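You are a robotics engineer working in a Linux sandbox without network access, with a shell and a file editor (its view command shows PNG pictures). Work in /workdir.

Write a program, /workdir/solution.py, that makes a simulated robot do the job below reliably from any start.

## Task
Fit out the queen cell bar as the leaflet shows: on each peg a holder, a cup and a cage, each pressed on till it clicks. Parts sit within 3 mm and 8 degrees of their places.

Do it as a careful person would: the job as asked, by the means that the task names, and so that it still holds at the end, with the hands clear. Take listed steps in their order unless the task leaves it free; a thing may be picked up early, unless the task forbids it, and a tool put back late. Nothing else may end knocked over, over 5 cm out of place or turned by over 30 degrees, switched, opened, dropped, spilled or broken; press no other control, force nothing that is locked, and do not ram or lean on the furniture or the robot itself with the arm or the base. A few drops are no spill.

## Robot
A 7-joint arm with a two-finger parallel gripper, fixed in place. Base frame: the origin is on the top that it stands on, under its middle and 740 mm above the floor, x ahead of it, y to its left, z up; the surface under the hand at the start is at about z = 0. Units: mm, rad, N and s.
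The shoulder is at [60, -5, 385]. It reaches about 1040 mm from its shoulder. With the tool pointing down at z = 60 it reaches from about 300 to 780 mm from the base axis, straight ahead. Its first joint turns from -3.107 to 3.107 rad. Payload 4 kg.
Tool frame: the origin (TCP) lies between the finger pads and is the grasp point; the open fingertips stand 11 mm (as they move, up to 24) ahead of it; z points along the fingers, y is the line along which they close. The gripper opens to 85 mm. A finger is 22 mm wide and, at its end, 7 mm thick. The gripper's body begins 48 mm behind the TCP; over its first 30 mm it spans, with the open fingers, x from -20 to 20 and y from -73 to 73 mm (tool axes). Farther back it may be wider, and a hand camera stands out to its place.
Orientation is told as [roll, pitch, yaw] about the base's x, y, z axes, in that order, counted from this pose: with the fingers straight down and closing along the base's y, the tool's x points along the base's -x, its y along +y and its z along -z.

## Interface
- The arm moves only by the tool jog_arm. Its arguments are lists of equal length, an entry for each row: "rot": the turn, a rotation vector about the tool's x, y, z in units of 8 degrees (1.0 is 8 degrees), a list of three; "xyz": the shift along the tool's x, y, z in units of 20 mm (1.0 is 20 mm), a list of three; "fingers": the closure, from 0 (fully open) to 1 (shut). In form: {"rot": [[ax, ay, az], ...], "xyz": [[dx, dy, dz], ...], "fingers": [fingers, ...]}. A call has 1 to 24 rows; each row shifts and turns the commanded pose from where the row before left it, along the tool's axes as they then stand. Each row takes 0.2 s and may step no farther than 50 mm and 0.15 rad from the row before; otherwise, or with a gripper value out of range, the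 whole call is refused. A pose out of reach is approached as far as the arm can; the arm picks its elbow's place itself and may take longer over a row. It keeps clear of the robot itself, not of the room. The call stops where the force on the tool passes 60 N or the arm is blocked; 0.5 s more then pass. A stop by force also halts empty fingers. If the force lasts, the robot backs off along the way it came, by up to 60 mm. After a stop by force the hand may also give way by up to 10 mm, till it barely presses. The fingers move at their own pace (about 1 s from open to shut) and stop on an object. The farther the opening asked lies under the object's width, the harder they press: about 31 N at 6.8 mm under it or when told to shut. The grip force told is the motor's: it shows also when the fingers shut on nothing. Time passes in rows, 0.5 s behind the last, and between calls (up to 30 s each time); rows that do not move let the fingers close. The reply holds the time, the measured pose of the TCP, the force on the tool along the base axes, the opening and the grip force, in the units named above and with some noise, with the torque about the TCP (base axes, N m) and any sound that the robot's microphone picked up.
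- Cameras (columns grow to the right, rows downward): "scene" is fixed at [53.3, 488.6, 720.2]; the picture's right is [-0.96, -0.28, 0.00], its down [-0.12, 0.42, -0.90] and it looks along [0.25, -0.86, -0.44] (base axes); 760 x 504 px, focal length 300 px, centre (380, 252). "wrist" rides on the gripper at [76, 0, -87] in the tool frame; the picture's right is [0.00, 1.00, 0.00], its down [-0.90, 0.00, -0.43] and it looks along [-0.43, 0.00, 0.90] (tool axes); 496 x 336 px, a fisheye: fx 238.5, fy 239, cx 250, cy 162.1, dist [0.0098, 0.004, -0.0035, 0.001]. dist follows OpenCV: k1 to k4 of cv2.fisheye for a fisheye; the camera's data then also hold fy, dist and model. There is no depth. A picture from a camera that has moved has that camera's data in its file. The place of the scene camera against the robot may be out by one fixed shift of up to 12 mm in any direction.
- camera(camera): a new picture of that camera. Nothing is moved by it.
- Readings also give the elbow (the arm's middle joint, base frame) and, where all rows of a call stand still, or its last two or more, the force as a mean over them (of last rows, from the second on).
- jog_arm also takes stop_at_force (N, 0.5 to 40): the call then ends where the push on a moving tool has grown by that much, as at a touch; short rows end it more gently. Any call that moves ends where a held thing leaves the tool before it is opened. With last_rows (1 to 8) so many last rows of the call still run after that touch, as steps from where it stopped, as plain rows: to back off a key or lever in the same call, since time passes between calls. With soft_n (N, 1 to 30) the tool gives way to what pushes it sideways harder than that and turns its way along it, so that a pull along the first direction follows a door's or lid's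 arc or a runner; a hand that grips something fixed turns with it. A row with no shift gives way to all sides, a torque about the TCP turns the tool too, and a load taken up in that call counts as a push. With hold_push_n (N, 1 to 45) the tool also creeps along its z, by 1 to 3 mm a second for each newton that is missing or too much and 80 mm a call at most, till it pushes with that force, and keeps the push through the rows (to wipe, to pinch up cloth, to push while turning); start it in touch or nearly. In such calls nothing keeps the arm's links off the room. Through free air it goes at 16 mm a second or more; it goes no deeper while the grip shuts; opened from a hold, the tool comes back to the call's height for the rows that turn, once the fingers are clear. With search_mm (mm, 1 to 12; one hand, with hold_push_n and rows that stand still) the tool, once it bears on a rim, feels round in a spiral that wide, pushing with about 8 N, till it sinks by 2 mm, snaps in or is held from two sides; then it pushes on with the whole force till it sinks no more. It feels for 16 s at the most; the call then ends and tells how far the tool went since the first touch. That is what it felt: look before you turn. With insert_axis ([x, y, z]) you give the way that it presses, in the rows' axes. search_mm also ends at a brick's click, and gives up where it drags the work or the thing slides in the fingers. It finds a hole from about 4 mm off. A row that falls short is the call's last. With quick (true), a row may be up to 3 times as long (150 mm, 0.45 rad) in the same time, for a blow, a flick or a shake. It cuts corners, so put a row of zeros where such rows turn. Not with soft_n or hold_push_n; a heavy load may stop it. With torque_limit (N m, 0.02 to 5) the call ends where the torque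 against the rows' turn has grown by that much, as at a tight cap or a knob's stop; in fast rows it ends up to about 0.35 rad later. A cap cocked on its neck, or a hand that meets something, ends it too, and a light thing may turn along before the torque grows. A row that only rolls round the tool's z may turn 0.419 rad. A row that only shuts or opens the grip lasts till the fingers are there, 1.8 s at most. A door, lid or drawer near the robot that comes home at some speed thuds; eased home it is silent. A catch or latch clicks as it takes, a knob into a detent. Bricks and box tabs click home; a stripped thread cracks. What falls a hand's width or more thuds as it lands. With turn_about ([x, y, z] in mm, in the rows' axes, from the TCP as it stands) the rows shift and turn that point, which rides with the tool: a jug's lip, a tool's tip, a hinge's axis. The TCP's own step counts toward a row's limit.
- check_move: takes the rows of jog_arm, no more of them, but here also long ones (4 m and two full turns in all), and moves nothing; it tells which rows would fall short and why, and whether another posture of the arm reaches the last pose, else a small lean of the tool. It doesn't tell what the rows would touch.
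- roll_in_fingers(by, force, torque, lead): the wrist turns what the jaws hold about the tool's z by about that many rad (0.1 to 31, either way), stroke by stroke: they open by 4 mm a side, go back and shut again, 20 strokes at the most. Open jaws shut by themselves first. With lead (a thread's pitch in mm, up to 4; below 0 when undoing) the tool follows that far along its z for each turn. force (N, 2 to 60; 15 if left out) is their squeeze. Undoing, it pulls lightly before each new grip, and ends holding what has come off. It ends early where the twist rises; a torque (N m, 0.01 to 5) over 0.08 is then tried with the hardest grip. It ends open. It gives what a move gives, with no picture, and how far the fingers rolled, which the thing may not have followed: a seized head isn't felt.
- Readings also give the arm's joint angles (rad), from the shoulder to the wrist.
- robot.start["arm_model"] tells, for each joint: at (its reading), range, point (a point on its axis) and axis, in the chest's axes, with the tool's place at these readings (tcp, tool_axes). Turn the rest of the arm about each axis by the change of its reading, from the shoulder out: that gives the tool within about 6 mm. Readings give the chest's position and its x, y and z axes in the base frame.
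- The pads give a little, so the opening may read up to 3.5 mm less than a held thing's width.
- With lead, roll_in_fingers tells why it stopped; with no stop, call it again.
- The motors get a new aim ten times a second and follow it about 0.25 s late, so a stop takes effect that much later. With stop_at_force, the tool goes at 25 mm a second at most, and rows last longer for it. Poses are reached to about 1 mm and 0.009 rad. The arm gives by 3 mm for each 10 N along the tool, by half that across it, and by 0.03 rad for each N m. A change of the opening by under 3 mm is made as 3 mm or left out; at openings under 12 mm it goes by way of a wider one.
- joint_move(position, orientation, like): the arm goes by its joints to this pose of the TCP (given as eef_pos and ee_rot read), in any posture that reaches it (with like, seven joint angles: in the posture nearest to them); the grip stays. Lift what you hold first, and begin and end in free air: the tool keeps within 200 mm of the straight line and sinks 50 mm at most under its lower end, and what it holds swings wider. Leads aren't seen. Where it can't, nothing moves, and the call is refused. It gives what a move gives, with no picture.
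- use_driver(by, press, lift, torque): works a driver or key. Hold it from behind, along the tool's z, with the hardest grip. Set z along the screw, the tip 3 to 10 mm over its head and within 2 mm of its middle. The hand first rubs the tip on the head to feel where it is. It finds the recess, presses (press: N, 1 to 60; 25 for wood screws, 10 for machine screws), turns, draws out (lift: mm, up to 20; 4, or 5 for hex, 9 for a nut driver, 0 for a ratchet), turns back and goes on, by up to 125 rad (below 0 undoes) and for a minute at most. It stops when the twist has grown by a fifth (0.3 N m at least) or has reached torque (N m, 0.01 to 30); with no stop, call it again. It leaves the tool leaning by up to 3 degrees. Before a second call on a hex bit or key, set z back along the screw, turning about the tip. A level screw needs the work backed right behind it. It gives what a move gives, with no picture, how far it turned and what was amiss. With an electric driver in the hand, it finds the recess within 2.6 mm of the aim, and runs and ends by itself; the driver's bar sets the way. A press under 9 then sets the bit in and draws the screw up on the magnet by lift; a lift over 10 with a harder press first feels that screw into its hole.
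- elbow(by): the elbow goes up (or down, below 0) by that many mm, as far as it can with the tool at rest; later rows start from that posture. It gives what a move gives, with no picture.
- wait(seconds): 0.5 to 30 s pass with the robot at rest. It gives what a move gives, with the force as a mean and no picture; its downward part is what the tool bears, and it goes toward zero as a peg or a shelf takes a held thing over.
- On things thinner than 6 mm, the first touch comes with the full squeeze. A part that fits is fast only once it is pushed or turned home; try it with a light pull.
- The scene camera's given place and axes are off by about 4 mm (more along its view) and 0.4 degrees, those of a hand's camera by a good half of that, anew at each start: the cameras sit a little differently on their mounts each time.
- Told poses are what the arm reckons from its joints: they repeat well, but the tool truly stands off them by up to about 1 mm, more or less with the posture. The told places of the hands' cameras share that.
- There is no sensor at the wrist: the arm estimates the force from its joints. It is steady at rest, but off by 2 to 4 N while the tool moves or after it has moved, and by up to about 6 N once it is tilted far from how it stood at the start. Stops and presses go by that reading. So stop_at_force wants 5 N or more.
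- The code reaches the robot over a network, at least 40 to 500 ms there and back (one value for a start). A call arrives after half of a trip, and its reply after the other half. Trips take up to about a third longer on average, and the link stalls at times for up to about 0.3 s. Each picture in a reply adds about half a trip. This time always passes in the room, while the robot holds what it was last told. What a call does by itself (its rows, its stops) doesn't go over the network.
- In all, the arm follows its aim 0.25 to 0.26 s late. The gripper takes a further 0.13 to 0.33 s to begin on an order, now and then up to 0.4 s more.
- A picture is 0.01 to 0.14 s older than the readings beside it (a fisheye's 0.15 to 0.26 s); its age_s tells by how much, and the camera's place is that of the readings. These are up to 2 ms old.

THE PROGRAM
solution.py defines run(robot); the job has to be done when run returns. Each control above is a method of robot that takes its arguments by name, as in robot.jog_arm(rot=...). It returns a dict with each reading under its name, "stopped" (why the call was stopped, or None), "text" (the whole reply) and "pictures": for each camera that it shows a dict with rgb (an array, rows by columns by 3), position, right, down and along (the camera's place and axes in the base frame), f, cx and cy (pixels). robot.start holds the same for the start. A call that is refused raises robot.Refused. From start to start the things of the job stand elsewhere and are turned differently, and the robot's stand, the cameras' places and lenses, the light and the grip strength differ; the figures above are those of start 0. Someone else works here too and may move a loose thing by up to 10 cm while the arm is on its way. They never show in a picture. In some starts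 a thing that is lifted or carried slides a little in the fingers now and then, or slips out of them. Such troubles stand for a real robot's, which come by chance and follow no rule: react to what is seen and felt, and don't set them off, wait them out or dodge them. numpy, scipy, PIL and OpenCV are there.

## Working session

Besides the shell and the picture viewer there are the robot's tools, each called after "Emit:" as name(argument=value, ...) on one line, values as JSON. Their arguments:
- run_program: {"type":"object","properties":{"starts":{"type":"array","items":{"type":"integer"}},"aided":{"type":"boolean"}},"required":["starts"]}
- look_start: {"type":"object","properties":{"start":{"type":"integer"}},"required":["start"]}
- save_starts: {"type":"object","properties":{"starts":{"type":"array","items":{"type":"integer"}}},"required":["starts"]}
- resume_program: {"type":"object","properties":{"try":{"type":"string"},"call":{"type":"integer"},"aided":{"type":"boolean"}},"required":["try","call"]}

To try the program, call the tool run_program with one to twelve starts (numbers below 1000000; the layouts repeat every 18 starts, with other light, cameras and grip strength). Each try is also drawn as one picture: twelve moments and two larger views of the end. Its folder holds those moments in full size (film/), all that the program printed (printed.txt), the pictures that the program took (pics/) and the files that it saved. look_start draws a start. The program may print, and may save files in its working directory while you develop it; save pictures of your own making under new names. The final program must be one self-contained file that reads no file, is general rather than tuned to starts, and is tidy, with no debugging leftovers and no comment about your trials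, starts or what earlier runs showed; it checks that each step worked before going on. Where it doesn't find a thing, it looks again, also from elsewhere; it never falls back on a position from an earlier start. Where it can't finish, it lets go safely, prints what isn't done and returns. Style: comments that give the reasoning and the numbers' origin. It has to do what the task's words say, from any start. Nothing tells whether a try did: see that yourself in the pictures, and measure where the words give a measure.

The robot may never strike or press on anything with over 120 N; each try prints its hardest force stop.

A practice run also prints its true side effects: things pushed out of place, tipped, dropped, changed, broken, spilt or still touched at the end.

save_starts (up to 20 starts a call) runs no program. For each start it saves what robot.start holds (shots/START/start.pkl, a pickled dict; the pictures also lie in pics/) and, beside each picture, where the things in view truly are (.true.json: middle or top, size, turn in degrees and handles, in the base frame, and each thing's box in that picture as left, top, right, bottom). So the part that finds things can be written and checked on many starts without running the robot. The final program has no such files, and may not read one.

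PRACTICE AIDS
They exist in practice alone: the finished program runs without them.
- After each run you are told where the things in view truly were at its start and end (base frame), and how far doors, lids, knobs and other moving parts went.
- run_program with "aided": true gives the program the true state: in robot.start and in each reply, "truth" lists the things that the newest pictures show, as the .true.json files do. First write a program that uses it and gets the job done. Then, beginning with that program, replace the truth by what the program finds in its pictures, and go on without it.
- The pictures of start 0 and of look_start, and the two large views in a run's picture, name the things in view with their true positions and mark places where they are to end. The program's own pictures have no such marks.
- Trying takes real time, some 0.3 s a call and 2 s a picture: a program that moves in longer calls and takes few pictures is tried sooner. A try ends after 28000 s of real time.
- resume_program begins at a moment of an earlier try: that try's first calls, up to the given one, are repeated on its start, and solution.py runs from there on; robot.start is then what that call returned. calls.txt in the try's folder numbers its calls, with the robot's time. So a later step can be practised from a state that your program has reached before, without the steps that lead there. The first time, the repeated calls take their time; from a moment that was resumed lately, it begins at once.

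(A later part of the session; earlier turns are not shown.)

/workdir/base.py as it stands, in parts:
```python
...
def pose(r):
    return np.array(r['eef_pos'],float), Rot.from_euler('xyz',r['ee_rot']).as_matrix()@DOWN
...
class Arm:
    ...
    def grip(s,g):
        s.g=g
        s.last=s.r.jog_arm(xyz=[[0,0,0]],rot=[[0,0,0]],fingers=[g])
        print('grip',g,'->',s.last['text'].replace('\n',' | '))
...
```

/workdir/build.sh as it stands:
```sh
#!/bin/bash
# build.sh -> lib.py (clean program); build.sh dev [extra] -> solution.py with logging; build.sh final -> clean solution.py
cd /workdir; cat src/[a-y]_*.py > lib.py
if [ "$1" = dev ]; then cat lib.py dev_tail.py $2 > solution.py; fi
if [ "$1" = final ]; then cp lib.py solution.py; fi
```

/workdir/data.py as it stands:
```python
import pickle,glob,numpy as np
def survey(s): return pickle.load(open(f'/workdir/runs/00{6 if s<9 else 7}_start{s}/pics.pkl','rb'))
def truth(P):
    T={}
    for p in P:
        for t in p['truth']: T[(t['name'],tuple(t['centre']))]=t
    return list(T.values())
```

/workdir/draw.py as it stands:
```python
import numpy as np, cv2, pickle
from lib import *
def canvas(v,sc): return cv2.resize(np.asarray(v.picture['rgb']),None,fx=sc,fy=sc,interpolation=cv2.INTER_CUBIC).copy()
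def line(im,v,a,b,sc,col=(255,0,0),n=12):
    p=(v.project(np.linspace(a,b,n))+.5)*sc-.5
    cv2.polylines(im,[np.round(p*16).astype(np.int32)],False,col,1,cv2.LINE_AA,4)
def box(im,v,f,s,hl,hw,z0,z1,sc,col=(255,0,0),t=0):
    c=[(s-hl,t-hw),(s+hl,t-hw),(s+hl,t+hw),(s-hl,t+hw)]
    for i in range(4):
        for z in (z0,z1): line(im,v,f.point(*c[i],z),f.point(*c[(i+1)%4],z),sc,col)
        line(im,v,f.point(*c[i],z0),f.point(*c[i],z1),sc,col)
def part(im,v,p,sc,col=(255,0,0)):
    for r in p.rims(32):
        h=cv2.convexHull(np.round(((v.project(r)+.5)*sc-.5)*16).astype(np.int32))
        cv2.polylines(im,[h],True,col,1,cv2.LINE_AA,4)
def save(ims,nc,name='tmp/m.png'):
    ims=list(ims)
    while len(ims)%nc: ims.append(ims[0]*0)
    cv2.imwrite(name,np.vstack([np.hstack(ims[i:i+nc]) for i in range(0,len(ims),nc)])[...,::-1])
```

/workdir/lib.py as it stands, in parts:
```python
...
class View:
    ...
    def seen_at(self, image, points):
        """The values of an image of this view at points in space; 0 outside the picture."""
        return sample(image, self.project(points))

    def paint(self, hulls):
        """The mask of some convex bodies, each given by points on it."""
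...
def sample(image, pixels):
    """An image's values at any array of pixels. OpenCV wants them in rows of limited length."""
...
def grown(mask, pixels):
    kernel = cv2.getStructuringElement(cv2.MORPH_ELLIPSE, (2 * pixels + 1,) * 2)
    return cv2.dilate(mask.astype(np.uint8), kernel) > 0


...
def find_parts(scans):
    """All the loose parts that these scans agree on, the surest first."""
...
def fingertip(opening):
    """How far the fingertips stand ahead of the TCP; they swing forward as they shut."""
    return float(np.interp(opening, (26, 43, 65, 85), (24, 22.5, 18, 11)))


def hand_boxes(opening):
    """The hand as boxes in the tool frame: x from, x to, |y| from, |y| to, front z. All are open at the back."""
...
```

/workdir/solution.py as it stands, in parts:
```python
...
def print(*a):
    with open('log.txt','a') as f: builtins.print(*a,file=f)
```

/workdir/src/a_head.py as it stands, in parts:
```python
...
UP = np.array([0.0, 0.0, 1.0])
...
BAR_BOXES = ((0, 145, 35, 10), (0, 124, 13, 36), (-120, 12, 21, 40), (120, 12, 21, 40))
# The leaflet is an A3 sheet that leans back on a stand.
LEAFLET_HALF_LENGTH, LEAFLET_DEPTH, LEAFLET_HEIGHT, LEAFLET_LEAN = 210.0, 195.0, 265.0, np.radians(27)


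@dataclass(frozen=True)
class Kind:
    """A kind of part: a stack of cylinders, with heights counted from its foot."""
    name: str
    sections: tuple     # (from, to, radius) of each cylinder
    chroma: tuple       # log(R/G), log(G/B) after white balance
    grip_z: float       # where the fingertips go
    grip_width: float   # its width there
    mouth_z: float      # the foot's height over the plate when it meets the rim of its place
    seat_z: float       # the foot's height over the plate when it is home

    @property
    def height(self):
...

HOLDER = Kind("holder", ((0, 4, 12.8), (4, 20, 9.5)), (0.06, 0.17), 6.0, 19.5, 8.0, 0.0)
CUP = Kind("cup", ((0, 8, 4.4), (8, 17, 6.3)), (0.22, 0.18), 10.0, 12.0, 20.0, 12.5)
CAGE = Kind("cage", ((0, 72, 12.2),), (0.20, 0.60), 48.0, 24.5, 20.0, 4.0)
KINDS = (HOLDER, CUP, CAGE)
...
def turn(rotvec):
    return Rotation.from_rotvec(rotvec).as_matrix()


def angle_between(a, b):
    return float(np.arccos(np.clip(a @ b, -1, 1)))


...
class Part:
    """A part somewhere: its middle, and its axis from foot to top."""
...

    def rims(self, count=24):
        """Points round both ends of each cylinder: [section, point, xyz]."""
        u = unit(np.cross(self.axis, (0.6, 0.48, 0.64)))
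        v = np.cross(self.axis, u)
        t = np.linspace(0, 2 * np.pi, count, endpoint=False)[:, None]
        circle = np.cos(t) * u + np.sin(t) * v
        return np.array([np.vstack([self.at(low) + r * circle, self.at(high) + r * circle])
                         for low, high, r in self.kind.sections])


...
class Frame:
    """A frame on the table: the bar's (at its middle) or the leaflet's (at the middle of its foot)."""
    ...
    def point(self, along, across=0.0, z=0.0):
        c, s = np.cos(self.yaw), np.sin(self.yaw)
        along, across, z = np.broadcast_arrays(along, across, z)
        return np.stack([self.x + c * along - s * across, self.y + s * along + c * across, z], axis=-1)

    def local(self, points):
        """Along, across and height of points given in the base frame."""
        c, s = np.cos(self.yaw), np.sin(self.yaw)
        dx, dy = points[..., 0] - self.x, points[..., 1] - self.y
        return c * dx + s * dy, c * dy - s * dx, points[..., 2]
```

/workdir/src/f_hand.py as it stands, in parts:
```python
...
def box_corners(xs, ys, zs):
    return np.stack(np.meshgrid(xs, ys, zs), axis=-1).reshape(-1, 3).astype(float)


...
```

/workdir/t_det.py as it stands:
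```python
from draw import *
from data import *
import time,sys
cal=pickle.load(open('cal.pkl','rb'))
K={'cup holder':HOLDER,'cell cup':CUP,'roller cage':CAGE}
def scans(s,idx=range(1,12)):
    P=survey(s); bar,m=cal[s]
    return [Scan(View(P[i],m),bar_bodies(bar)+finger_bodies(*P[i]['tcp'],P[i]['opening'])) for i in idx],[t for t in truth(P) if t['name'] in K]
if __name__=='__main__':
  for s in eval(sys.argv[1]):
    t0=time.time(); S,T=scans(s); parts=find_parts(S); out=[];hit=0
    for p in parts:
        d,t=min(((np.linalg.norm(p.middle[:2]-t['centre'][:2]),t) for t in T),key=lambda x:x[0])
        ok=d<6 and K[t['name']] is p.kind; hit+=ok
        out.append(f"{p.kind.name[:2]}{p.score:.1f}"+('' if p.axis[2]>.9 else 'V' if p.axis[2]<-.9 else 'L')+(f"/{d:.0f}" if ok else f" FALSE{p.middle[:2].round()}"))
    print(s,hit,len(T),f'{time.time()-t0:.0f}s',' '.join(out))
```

```bash
cd /workdir && cat >> src/f_hand.py <<'E'


@dataclass(frozen=True, eq=False)
class Pose:
    """A pose of the TCP. `yaw` is where the camera's side of the hand faces; `lean` swings the fingers that way."""
    position: np.ndarray
    yaw: float
    lean: float = 0.0

    @property
    def axes(self):
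        return turn(self.yaw * UP) @ turn((0, -self.lean, 0)) @ np.diag([1, -1, -1])

    def shifted(self, shift):
        return Pose(self.position + shift, self.yaw, self.lean)

    def at_height(self, z):
        return self.shifted((z - self.position[2]) * UP)

    def line_to(self, goal, step):
        """Even steps to the goal, none longer than `step` or turning by more than a row may."""
        shift, yaw, lean = goal.position - self.position, goal.yaw - self.yaw, goal.lean - self.lean
        count = int(max(np.linalg.norm(shift) / step, np.hypot(yaw, lean) / 0.14)) + 1
        return [Pose(self.position + f * shift, self.yaw + f * yaw, self.lean + f * lean)
                for f in np.arange(1, count + 1) / count]


def azimuth(point):
    return float(np.arctan2(point[1] - SHOULDER[1], point[0] - SHOULDER[0]))


def reachable(pose):
    """Whether the arm takes this pose with its elbow up and all joints well short of their limits."""
    axes = pose.axes
    wrist = pose.position - WRIST_TO_TCP * axes[:, 2]
    span = np.linalg.norm(wrist - SHOULDER)
    if not 285 < span < 705:
        return False
    slope = np.arcsin((wrist[2] - SHOULDER[2]) / span) - np.arccos(
        (span ** 2 + FOREARM ** 2 - UPPER_ARM ** 2) / (2 * span * FOREARM))
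    forearm = turn(azimuth(wrist) * UP) @ turn((0, np.pi / 2 - slope, 0))
    in_forearm = forearm.T @ axes
    bend, roll = np.arccos(np.clip(in_forearm[2, 2], -1, 1)), np.arctan2(in_forearm[2, 1], in_forearm[2, 0])
    return 0.3 < bend < 1.95 and abs(roll) < 2.6 and in_forearm[0, 2] > 0.1


def clearance(pose, boxes, obstacles):
    """How far the hand's boxes stay from these points; 0 where one is inside."""
    x, y, z = ((obstacles - pose.position) @ pose.axes).T[:, :, None]
    x0, x1, _, y1, front = boxes.T
    outside = np.maximum([np.maximum(x0 - x, x - x1), np.abs(y) - y1, z - front], 0)
    return float(np.sqrt(np.sum(outside ** 2, axis=0).min(initial=1e4)))


def hang(pose, boxes):
    """How far the lowest corner of these boxes hangs under the TCP."""
    x0, x1, _, _, front = boxes.T
    return float(np.max(front * np.cos(pose.lean) - np.array([x0, x1]) * np.sin(pose.lean)))
E
cat > src/e_room.py <<'E'


# --------------------------------------------------------------------------------------------- the table

class TableMap:
    """The table from above: where it is bare, and points on all that stands there besides the parts."""
    CELL = 4.0

    def __init__(self, scans, bar, parts):
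        self.corner = np.array([-100.0, -700.0])
        rows, columns = np.mgrid[:350, :300]
        self.cells = np.dstack([columns, rows, 0 * rows]) * self.CELL + (*self.corner, 0)
        bodies = [rim for part in parts for rim in part.rims()]
        bare = other = paper = 0
        for scan in scans:
            view = scan.view
            stuff = scan.stuff & ~grown(view.paint(bodies), 5)
            white = stuff & (view.rgb[..., 0] > 2) & (np.abs(view.chroma).max(axis=2) < 0.12)
            seen = view.seen_at(np.dstack([scan.table, stuff, white]), self.cells) > 0.5
            bare, other, paper = bare + seen[..., 0], other + seen[..., 1], paper + seen[..., 2]
        self.bare = bare > 0
        self.leaflet = self.find_leaflet(~self.bare & (paper > 0), bar)
        # What is neither table nor known is taken to be as high as the candy tin. Its rim is enough.
        clutter = ndimage.binary_opening(~self.bare & (other > 0), np.ones((3, 3))) & grown(self.bare, 2)
        clutter = self.cells[clutter]
        self.obstacles = [box_corners(*(np.arange(low, high + 1, 10) for low, high in ROBOT_PLATE))]
        if self.leaflet:
            along, across, _ = self.leaflet.local(clutter)
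            clutter = clutter[(np.abs(along) > LEAFLET_LENGTH / 2 + 12) | (across > 12)]
            along, up, _ = box_corners(np.linspace(-0.5, 0.5, 43) * LEAFLET_LENGTH, np.arange(0, 301, 10), 0).T
            self.obstacles.append(self.leaflet.point(along, -up * np.sin(LEAFLET_LEAN), up * np.cos(LEAFLET_LEAN)))
        self.obstacles += [clutter + z * UP for z in (20, 40, 60)]
        for middle, length, width, height in BAR_BOXES:
            top = box_corners(middle + np.linspace(-length, length, length // 2),
                              np.linspace(-width, width, width // 3), height)
            self.obstacles.append(bar.point(*top.T))
        self.obstacles = np.vstack(self.obstacles)

    def find_leaflet(self, paper, bar):
        """The leaflet's foot: an edge of its length with paper behind it, and table before and beside it."""
        along, across = np.meshgrid(*[np.arange(-640, 640, self.CELL)] * 2)
        length = round(LEAFLET_LENGTH / self.CELL)
        best_score, best = 2.2, None        # three cues, worth 1 each
        for yaw in np.radians(np.arange(0, 360, 2)):
            frame = Frame(bar.x, bar.y, yaw)
            cells = (frame.point(along, across)[..., :2] - self.corner) / self.CELL
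            bare, white = cv2.split(sample(np.dstack([self.bare, paper]), cells))
            ends = sum(np.roll(cv2.blur(bare, (5, 3)), k * (length // 2 + 3), 1) for k in (-1, 1)) / 2
            score = np.roll(cv2.blur(bare, (length, 3)), -2, 0) + np.roll(cv2.blur(white, (length, 3)) + ends, 2, 0)
            at = np.unravel_index(score.argmax(), score.shape)
            if score[at] > best_score:
                best_score, best = score[at], Frame(*frame.point(along[at], across[at])[:2], yaw)
        return best

    def free_spots(self, parts):
        """Spots with bare table round them, best first: roomy, and where the arm reaches every way."""
        room = ndimage.distance_transform_edt(self.bare) * self.CELL
        for part in parts:
            room = np.minimum(room, np.linalg.norm((self.cells - part.middle)[..., :2], axis=-1) - part.kind.height / 2)
        spots, room = self.cells[::6, ::6].reshape(-1, 3), room[::6, ::6].ravel()
        merit = np.minimum(room, 80) - 0.3 * np.abs(np.hypot(spots[:, 0], spots[:, 1]) - 500) - 0.02 * np.abs(spots[:, 1])
        return [spots[i] for i in np.argsort(-merit)[:60] if room[i] > 35]
E
python - <<'E'
s=open('/workdir/src/a_head.py').read()
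s=s.replace('''LEAFLET_HALF_LENGTH, LEAFLET_DEPTH, LEAFLET_HEIGHT, LEAFLET_LEAN = 210.0, 195.0, 265.0, np.radians(27)
''','''LEAFLET_LENGTH, LEAFLET_LEAN = 420.0, np.radians(27)

# The arm, from its arm_model, and the plate that it stands on (ranges of x, y and z), from pictures.
SHOULDER = np.array([60.0, 0.0, 385.0])
UPPER_ARM, FOREARM, WRIST_TO_TCP = 420.8, 314.4, 309.5
ROBOT_PLATE = ((50, 130), (-115, 245), (80, 100))
''')
open('/workdir/src/a_head.py','w').write(s)
E
./build.sh; cat > t_room.py <<'E'
from t_det import *
ims=[];out={}
for s in range(18):
    S,T=scans(s); parts=[p for p in find_parts(S) if p.score>1 or p.kind is CAGE]; t0=time.time(); M=TableMap(S,cal[s][0],parts); t1=time.time()-t0
    t=[t for t in truth(survey(s)) if 'leaflet' in t['name']][0]; f=Frame(*t['centre'][:2],np.radians(t['yaw']+180)); L=M.leaflet
    print(s,round(t1,1),len(M.obstacles),L and (np.round(f.local(np.array([L.x,L.y,0]))),round(np.degrees(L.yaw-f.yaw))))
    im=np.zeros(M.bare.shape+(3,),np.uint8); im[M.bare]=(0,120,120)
    def dots(X,c):
        ij=((np.array(X)[:,:2]-M.corner)/4).round().astype(int); im[ij[:,1],ij[:,0]]=c
    dots(M.obstacles,(255,0,0)); dots(np.vstack([p.rims().reshape(-1,3) for p in parts]),(255,255,0)); dots(M.free_spots(parts)[:5],(255,255,255))
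    ims.append(im[40:330,20:286][::-1]); out[s]=(M,[(KINDS.index(p.kind),p.middle) for p in parts])
save(ims,6); pickle.dump(out,open('rooms.pkl','wb'))
E
python t_room.py
```

```text
0 0.7 8160 (array([-3., 94.,  0.]), 0)
1 0.7 8136 (array([-0., 96.,  0.]), 0)
2 0.6 9336 (array([-0., 95.,  0.]), 1)
3 0.7 7764 (array([ 0., 93.,  0.]), 1)
4 0.7 8214 (array([ 1., 94.,  0.]), 0)
5 0.7 8307 (array([ 3., 96.,  0.]), -1)
6 0.7 9387 (array([-1., 95.,  0.]), 0)
7 0.7 8043 (array([-1., 95.,  0.]), 0)
8 0.8 8181 (array([-2., 94.,  0.]), 0)
9 0.7 8325 (array([-1., 93.,  0.]), 0)
10 0.7 8262 (array([ 3., 97.,  0.]), 0)
11 0.7 9519 (array([-1., 95.,  0.]), 0)
12 0.7 8130 (array([ 2., 95.,  0.]), 0)
13 0.7 9729 (array([-3., 93.,  0.]), 0)
14 0.8 8109 (array([-2., 93.,  0.]), 1)
15 0.8 8754 (array([ 4., 95.,  0.]), -1)
16 0.6 9921 (array([-2., 97.,  0.]), 0)
17 0.6 8190 (array([ 0., 93.,  0.]), 0)
```

View /workdir/tmp/m.png

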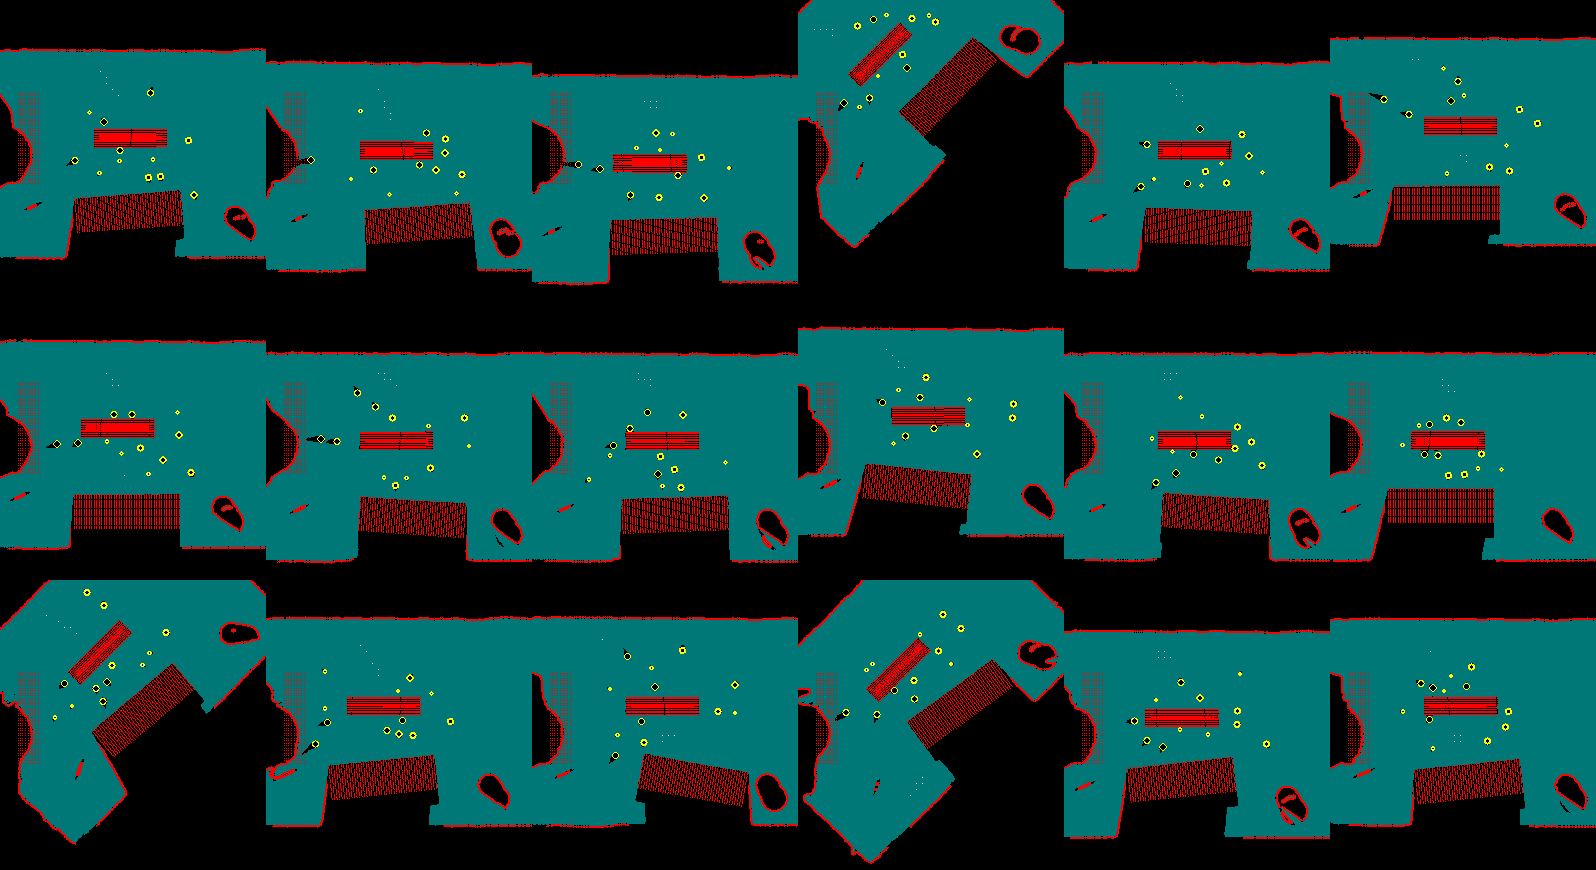

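```bash
cd /workdir && python - <<'E'
s=open('/workdir/src/a_head.py').read()
i=s.index('@dataclass(frozen=True)\nclass Kind'); j=s.index('    @property\n    def height')
s=s[:i]+'''@dataclass(frozen=True)
class Kind:
    """A kind of part: a stack of cylinders, measured in close pictures. Heights count from its foot."""
    name: str
    sections: tuple     # (from, to, radius) of each cylinder
    grip_z: float       # where the fingertips go
    grip_width: float   # what the opening reads when it is held there
    squeeze: float      # how far under that width the fingers are told to go: 5 mm give 18 N, 7 mm 31 N
    mouth_z: float      # the foot's height over the plate when it meets the rim of its place
    seat_z: float       # the foot's height over the plate when it is home

'''+s[j:]
i=s.index('HOLDER = Kind'); j=s.index('KINDS =')
s=s[:i]+'''HOLDER = Kind("holder", ((0, 4, 12.8), (4, 20, 9.5)), 6.0, 19.0, 8.0, 8.0, 0.0)
CUP = Kind("cup", ((0, 8, 4.4), (8, 17, 6.3)), 10.0, 12.2, 6.0, 20.0, 12.5)
CAGE = Kind("cage", ((0, 72, 12.2),), 45.0, 24.1, 6.0, 20.0, 4.0)
'''+s[j:]
s=s.replace('''    def rims(self, count=24):
        """Points round both ends of each cylinder: [section, point, xyz]."""''','''    def rims(self, count=24):
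        """Rings of points along each cylinder, one array for each."""''')
s=s.replace('''        return np.array([np.vstack([self.at(low) + r * circle, self.at(high) + r * circle])
                         for low, high, r in self.kind.sections])''','''        return [np.vstack([self.at(h) + r * circle for h in np.linspace(low, high, 2 + (high - low) // 10)])
                for low, high, r in self.kind.sections]''')
open('/workdir/src/a_head.py','w').write(s)
E
cat > src/g_grasp.py <<'E'


@dataclass
class Grasp:
    """A way to take a part. `tip` is the change of lean that turns it toward upright afterwards."""
    part: Part
    yaw: float
    lean: float
    tip: float = 0.0

    @property
    def direct(self):
        """Whether the part can go straight to the bar in this grip."""
        return self.part.axis[2] > 0.9 and self.lean == 0

    @property
    def opening(self):
        return 2 * self.part.kind.radius + 12

    @property
    def pose(self):
        part, kind = self.part, self.part.kind
        # A leaning pad's corner dips under the fingertip's middle. It has to clear the table, both now and
        # when the part is put down, and a holder's flange.
        dip, later_dip = 11 * np.abs(np.sin([self.lean, self.lean + self.tip]))
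        point = part.at(max(kind.grip_z, later_dip + (5.5 if kind is HOLDER else 1.5)))
        if part.axis[2] < 0.9:
            point[2] = max(dip + 1.2, part.at(0)[2] - 27)
        pose = Pose(point, self.yaw, self.lean)
        return pose.shifted(-fingertip(kind.grip_width) * pose.axes[:, 2])


def possible_grasps(part):
    """Grasps across the part's axis, each with a cost that counts the handling that it leaves to do."""
    leans = np.radians([0, 10, -10, 20, -20, 30, -30, 40, -40])
    # A quarter turn has to start and end with the wrist and its camera clear of the table.
    quarter_turns = np.radians([(-30, 90), (60, -90)])
    outward = azimuth(part.middle)
    if abs(part.axis[2]) > 0.9:
        yaws = outward + np.radians(np.arange(-150, 151, 10))
        turning = [(yaw, *quarter) for yaw in yaws for quarter in quarter_turns if part.axis[2] < 0]
    else:
        yaws = np.arctan2(part.axis[1], part.axis[0]) + np.array([0, np.pi])
        yaws = outward + (yaws - outward + np.pi) % (2 * np.pi) - np.pi
        turning = [(yaw, *quarter) for yaw, quarter in zip(yaws, quarter_turns)]
    for yaw, lean, tip in turning + [(yaw, lean, 0.0) for yaw in yaws for lean in leans]:
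        cost = 0.6 * (yaw - outward) ** 2 + 5 * (lean != 0) + 3 * abs(lean) + 12 * (part.axis[2] < 0.9 and not tip)
        yield cost, Grasp(part, yaw, lean, tip)


def best_grasp(part, obstacles):
    """The cheapest grasp within reach and its cost, which rises steeply as the hand comes near to things."""
    obstacles = obstacles[np.linalg.norm((obstacles - part.middle)[:, :2], axis=1) < 320]
    best_cost, best = np.inf, None
    for cost, grasp in sorted(possible_grasps(part), key=lambda g: g[0]):
        pose = grasp.pose
        if cost < best_cost and reachable(pose) and reachable(pose.shifted(100 * UP)):
            room = clearance(pose, hand_boxes(grasp.opening), obstacles)
            cost += 40 / np.clip(room, 0.1, 15)
            if room > 1 and cost < best_cost:
                best_cost, best = cost, grasp
    return best_cost, best
E
./build.sh; cat > t_plan.py <<'E'
from draw import *
import time
R=pickle.load(open('rooms.pkl','rb'))
for s,(M,ps) in R.items():
    parts=[Part(KINDS[k],np.r_[m[:2],KINDS[k].height/2],UP) for k,m in ps]; out=[]; t0=time.time()
    obs=lambda p:np.vstack([M.obstacles]+[r for q in parts if q is not p for r in q.rims()])
    for k in KINDS:
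        for _ in range(4):
            c,g,p=min((best_grasp(p,obs(p))+(p,) for p in parts if p.kind is k),key=lambda x:x[0])
            if g is None: out.append(f'NONE{k.name}{p.middle[:2]}')
            else:
                cl=clearance(g.pose,hand_boxes(g.opening),obs(p))
                if g.lean or cl<8 or abs(g.yaw-azimuth(p.middle))>1.6: out.append(f"{k.name[:2]}(r{np.hypot(*p.middle[:2]):.0f} y{np.degrees(g.yaw-azimuth(p.middle)):.0f} l{np.degrees(g.lean):.0f} c{cl:.0f})")
            parts.remove(p)
    print(s,round(time.time()-t0,1),*out)
E
python t_plan.py
```

```text
0 1.0 ho(r771 y-70 l40 c15) cu(r383 y0 l-10 c31) cu(r376 y-30 l-10 c14) cu(r457 y-70 l-10 c15) ca(r415 y0 l-10 c18) ca(r279 y0 l-20 c66)
1 0.8 ho(r766 y0 l10 c34) cu(r396 y0 l-10 c84) cu(r333 y-40 l-20 c14) ca(r413 y0 l-10 c32) ca(r160 y0 l-40 c26)
2 0.8 ho(r482 y0 l-10 c31) cu(r490 y90 l0 c6) cu(r768 y0 l10 c100) cu(r397 y80 l-20 c14) ca(r406 y0 l-10 c64) ca(r257 y0 l-20 c42) ca(r169 y-10 l-40 c17)
3 0.9 ho(r748 y60 l10 c16) cu(r749 y0 l10 c73) cu(r433 y80 l-10 c6) cu(r294 y-100 l-40 c3) ca(r348 y0 l-10 c44) ca(r262 y-50 l-20 c16)
4 0.9 cu(r775 y0 l10 c99) cu(r352 y40 l-20 c22) cu(r609 y-90 l0 c5) ca(r313 y0 l-20 c40) ca(r313 y0 l-20 c38)
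5 0.7 ho(r817 y0 l10 c100) cu(r452 y20 l-10 c18) ca(r335 y0 l-10 c46) ca(r293 y0 l-20 c18)
6 0.8 cu(r465 y0 l-10 c41) cu(r406 y-90 l-30 c9) ca(r450 y0 l-10 c18) ca(r290 y0 l-20 c20) ca(r206 y0 l-30 c33)
7 0.8 ho(r779 y0 l10 c63) cu(r469 y0 l-10 c38) cu(r790 y0 l10 c100) ca(r442 y0 l-10 c34) ca(r401 y0 l-10 c80) ca(r262 y0 l-20 c41) ca(r199 y0 l-30 c37)
8 0.8 cu(r527 y110 l0 c16) cu(r249 y-30 l-30 c21) cu(r293 y-70 l-30 c16) ca(r304 y0 l-20 c25) ca(r375 y60 l-10 c13)
9 1.0 ho(r843 y0 l20 c18) ho(r855 y0 l20 c100) cu(r438 y-10 l-10 c22) cu(r661 y-30 l-20 c4) NONEcup[360.   4.] ca(r358 y0 l-10 c33) ca(r409 y0 l-10 c35)
10 0.9 ho(r662 y0 l0 c6) ho(r775 y0 l10 c91) cu(r331 y-10 l-20 c4) cu(r413 y-90 l-20 c3) ca(r441 y0 l-10 c43) ca(r378 y0 l-10 c17)
11 1.1 ho(r585 y-80 l0 c6) ho(r456 y-20 l-10 c15) ho(r469 y20 l-10 c18) cu(r343 y100 l-40 c8) cu(r268 y90 l-40 c4) ca(r384 y0 l-10 c27) ca(r412 y0 l-10 c22) ca(r358 y-10 l-10 c16)
12 0.8 ho(r761 y0 l10 c73) cu(r289 y-50 l-20 c19) cu(r209 y0 l-30 c17) ca(r412 y-20 l-10 c15) ca(r406 y0 l-10 c42) ca(r312 y0 l-20 c41)
13 0.9 ho(r510 y-60 l-10 c10) cu(r331 y0 l-20 c46) cu(r238 y10 l-30 c21) ca(r229 y0 l-30 c32) ca(r180 y0 l-30 c32)
14 0.9 ho(r814 y0 l10 c56) ho(r427 y60 l-10 c19) cu(r795 y0 l10 c100) cu(r342 y0 l-20 c16) cu(r320 y0 l-20 c13) ca(r419 y0 l-10 c21) ca(r323 y20 l-20 c20)
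15 0.9 ho(r759 y0 l10 c95) cu(r614 y10 l0 c6) cu(r395 y0 l-10 c17) cu(r361 y0 l-10 c26) ca(r404 y-30 l-10 c15) ca(r305 y0 l-20 c38) ca(r191 y-10 l-30 c17)
16 1.0 ho(r789 y0 l10 c86) cu(r373 y30 l-10 c12) cu(r442 y-90 l-20 c3) ca(r377 y0 l-10 c43) ca(r266 y0 l-20 c25) ca(r311 y0 l-20 c41)
17 1.0 cu(r394 y0 l-10 c34) cu(r285 y-10 l-20 c14) cu(r468 y20 l-20 c5) ca(r432 y-10 l-10 c17) ca(r398 y0 l-10 c46) ca(r381 y50 l-10 c16)
```

```bash
cd /workdir && cat > src/h_arm.py <<'E'


# ----------------------------------------------------------------------------------------------- the arm

class Trouble(Exception):
    """A step did not work out."""


class Arm:
    """Moves by rows. `aim` is the pose that the rows so far have led to, `pose` the one that is measured."""
    HOME_AXES = np.diag([-1.0, 1.0, -1.0])      # the tool's axes where ee_rot reads 0

    def __init__(self, robot):
        self.robot = robot
        self.reading = robot.start
        self.opening = 85.0
        self.sounds = ""
        self.aim = Pose(np.zeros(3), 0.0)
        self.aim = self.pose

    @property
    def axes(self):
        return Rotation.from_euler("xyz", self.reading["ee_rot"]).as_matrix() @ self.HOME_AXES

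    @property
    def pose(self):
        axes = self.axes
        yaw = np.arctan2(axes[0, 1], -axes[1, 1])
        return Pose(np.array(self.reading["eef_pos"], float), nearest_turn(yaw, self.aim.yaw),
                    np.arctan2(axes[2, 0], -axes[2, 2]))

    @property
    def gap(self):
        return self.reading["opening"]

    @property
    def push(self):
        """The force with which the tool is held up."""
        return self.reading["wrist_force"][2]

    def note(self, reading):
        self.reading = reading
        self.sounds += str(reading.get("heard") or "")

    def jog(self, shifts, turns, **options):
        """Run rows given in mm and rad along the tool's axes. Tells whether all of them ran."""
        for i in range(0, len(shifts), 24):
            xyz, rot = np.array(shifts[i:i + 24]) / 20, np.degrees(turns[i:i + 24]) / 8
            self.note(self.robot.jog_arm(xyz=xyz.tolist(), rot=rot.tolist(),
                                         fingers=[1 - self.opening / 85] * len(xyz), **options))
            if self.reading["stopped"] or "out of reach" in self.reading["text"]:
                self.aim = self.pose
                return False
        return True

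    def try_move(self, *goals, step=40.0, rest=0, **options):
        """Go through these poses in straight lines, then stand still for `rest` rows."""
        shifts, turns = [], []
        for goal in goals:
            for pose in self.aim.line_to(goal, step):
                shifts.append((pose.position - self.aim.position) @ self.aim.axes)
                turns.append(Rotation.from_matrix(self.aim.axes.T @ pose.axes).as_rotvec())
                self.aim = pose
        still = [np.zeros(3)] * rest
        return self.jog(shifts + still, turns + still, **options)

    def move(self, *goals, **options):
        if not self.try_move(*goals, **options):
            raise Trouble("the arm did not get where it was sent")

    def swing_to(self, pose):
        """Go by the joints, into the posture with the elbow up and the wrist in the middle of its range."""
        like = [azimuth(pose.position), 0.4, 0.0, 1.5, 0.0, 1.2, 0.0]
        orientation = Rotation.from_matrix(pose.axes @ self.HOME_AXES).as_euler("xyz")
        self.note(self.robot.joint_move(position=pose.position.tolist(), orientation=orientation.tolist(), like=like))
        self.aim = pose
        self.aim = self.pose

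    def settle(self, tolerance=0.35):
        """The joints stick up to 1 mm short of their aim; nudge them till the measured pose agrees with it."""
        for _ in range(6):
            shift = (self.aim.position - self.pose.position) @ self.aim.axes
            twist = Rotation.from_matrix(self.axes.T @ self.aim.axes).as_rotvec()
            if np.hypot(*shift[:2]) < tolerance and abs(shift[2]) < 2 * tolerance and np.abs(twist).max() < 0.012:
                return
            self.jog([0.8 * shift, np.zeros(3)], [0.5 * twist * (np.abs(twist) > 0.008), np.zeros(3)])

    def set_fingers(self, opening):
        self.opening = float(opening)
        self.try_move(rest=3)
E
python - <<'E'
s=open('/workdir/src/a_head.py').read()
s=s.replace('''def angle_between(a, b):
    return float(np.arccos(np.clip(a @ b, -1, 1)))
''','''def nearest_turn(angle, near):
    """The angle, changed by whole turns so as to lie nearest to another."""
    return near + (angle - near + np.pi) % (2 * np.pi) - np.pi
''')
open('/workdir/src/a_head.py','w').write(s)
s=open('/workdir/src/g_grasp.py').read()
s=s.replace('''        yaws = np.arctan2(part.axis[1], part.axis[0]) + np.array([0, np.pi])
        yaws = outward + (yaws - outward + np.pi) % (2 * np.pi) - np.pi
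''','''        yaws = nearest_turn(np.arctan2(part.axis[1], part.axis[0]) + np.array([0, np.pi]), outward)
''')
open('/workdir/src/g_grasp.py','w').write(s)
E
cat > dev_tail.py <<'E'


# ======================= DEV ONLY
import pickle as _pickle, traceback as _tb, builtins as _b, sys as _sys
np.set_printoptions(precision=1, suppress=True, linewidth=220)
def log(*a):
    with open('log.txt', 'a') as f: _b.print(*a, file=f)
class Spy:
    def __init__(s, r): s.r = r; s.start = r.start; s.Refused = r.Refused; s.n = 0; s.k = 0; s.last = r.start; s.truth = r.start.get('truth') or []
    def __getattr__(s, name):
        def call(**kw):
            s.n += 1
            who = '>'.join(f.name for f in _tb.extract_stack()[-7:-1] if f.name not in ('jog', 'try_move', 'run', '<module>', 'main', '_run0'))
            try: r = getattr(s.r, name)(**kw)
            except s.Refused as e: log(s.n, name, 'REFUSED', e); raise
            if r.get('truth'): s.truth = r['truth']
            if name == 'camera':
                p = dict(r['pictures'][kw['camera']]); l = s.last
                p['tcp'] = (np.array(l['eef_pos']), Rotation.from_euler('xyz', l['ee_rot']).as_matrix() @ np.diag([-1., 1, -1])); p['opening'] = l['opening']; p['truth'] = r.get('truth'); p['who'] = who; p['call'] = s.n
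                with open('pics.seq', 'ab') as f: _pickle.dump(p, f)
                near = [(t['name'], t['centre'], t['tilt'], t['foot_top_z']) for t in r.get('truth') or [] if np.hypot(*(np.array(t['centre']) - l['eef_pos'])[:2]) < 28]
                log(s.n, who, 'PIC', s.k, near); s.k += 1
            elif 'eef_pos' in r:
                s.last = r
                skip = ('time', 'eef_pos', 'ee_rot', 'wrist_force', 'torque', 'opening', 'finger_force', 'joint angles', 'elbow:', 'joints allow', 'chest', 'mean force')
                log(s.n, who, len(kw.get('xyz', ())), f"t{r['time']:.0f}", r['eef_pos'], r['ee_rot'], 'F', r['wrist_force'], 'o', r['opening'], r['finger_force'], 'q', np.array(r['joint angles']), ' | '.join(l for l in r['text'].split('\n') if not l.startswith(skip)))
            else: log(s.n, name, r['text'].replace('\n', ' | '))
            return r
        return call
_run0 = globals().get('run')
def run(robot):
    global SPY
    SPY = Spy(robot)
    try: globals().get('experiment', _run0)(SPY)
    except Exception: log(_tb.format_exc()); raise
E
cat >> data.py <<'E'
def seq(d):
    P=[]
    with open(d+'/pics.seq','rb') as f:
        while True:
            try: P.append(pickle.load(f))
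            except EOFError: return P
E
cat > x1.py <<'E'
def experiment(robot):
    a=Arm(robot); a.move(a.aim.at_height(390)); a.move(Pose(np.array([450,100,390.]),a.aim.yaw)); a.swing_to(Pose(np.array([450,100,390.]),0))
    a.set_fingers(36)
    P=lambda x,y,z,yaw=0,lean=0:Pose(np.array([x,y,z],float),np.radians(yaw),np.radians(lean))
    home=P(450,100,140)
    for p in (P(300,200,40,40),P(300,200,40,130),P(300,200,40,-50),P(300,200,40,180),P(300,200,40,130,30),P(350,220,40,-50,30),P(350,220,40,120,60),P(450,220,40,30,60),P(450,220,40,170,60),P(450,220,40,170,-30),P(220,160,65,45,-20),P(220,160,65,100,-30)):
        log('----',p)
        a.try_move(home); a.try_move(p.at_height(140),p,rest=2); a.settle(); a.try_move(p.at_height(140),home)
        a.note(robot.elbow(by=200))
E
./build.sh dev x1.py
```

```text
(no output)
```

Emit:
run_program(starts=[2], aided=true)

```text
start 2: the program ran to its end; ended at 197 s after 98 calls; force stops 0; side effects: none; picture: runs/008_start2/film.png
truly, at the start (base frame, mm): cup holder middle [473.0, 85.0, 10.0], turned -118.0 degrees; cell cup middle [396.0, 25.0, 9.0], turned -126.0 degrees; roller cage middle [372.0, -162.0, 36.0], turned -167.0 degrees; cup holder middle [487.0, -172.0, 10.0], turned -55.0 degrees; cell cup middle [766.0, -54.0, 9.0], turned 133.0 degrees; roller cage middle [249.0, -59.0, 36.0], turned 129.0 degrees; cup holder middle [666.0, -174.0, 10.0], turned 152.0 degrees; cell cup middle [490.0, 19.0, 9.0], turned -16.0 degrees; roller cage middle [563.0, -83.0, 36.0], turned -171.0 degrees; cup holder middle [655.0, -12.0, 10.0], turned 113.0 degrees; cell cup middle [540.0, 82.0, 9.0], turned 45.0 degrees; roller cage middle [164.0, -41.0, 36.0], turned 114.0 degrees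; cell bar leaflet middle [508.0, -352.0, 133.0], turned -179.0 degrees; grafting tool middle [49.0, -310.0, 4.0], turned -156.0 degrees
truly, at the end (base frame, mm): cup holder middle [473.0, 85.0, 10.0], turned -118.0 degrees; cell cup middle [396.0, 25.0, 9.0], turned -126.0 degrees; roller cage middle [372.0, -162.0, 36.0], turned -167.0 degrees; cup holder middle [487.0, -172.0, 10.0], turned -55.0 degrees; cell cup middle [766.0, -54.0, 9.0], turned 133.0 degrees; roller cage middle [249.0, -59.0, 36.0], turned 129.0 degrees; cup holder middle [666.0, -174.0, 10.0], turned 152.0 degrees; cell cup middle [490.0, 19.0, 9.0], turned -16.0 degrees; roller cage middle [563.0, -83.0, 36.0], turned -171.0 degrees; cup holder middle [655.0, -12.0, 10.0], turned 113.0 degrees; cell cup middle [540.0, 82.0, 9.0], turned 45.0 degrees; roller cage middle [164.0, -41.0, 36.0], turned 114.0 degrees; cell bar leaflet middle [508.0, -352.0, 133.0], turned -179.0 degrees
```

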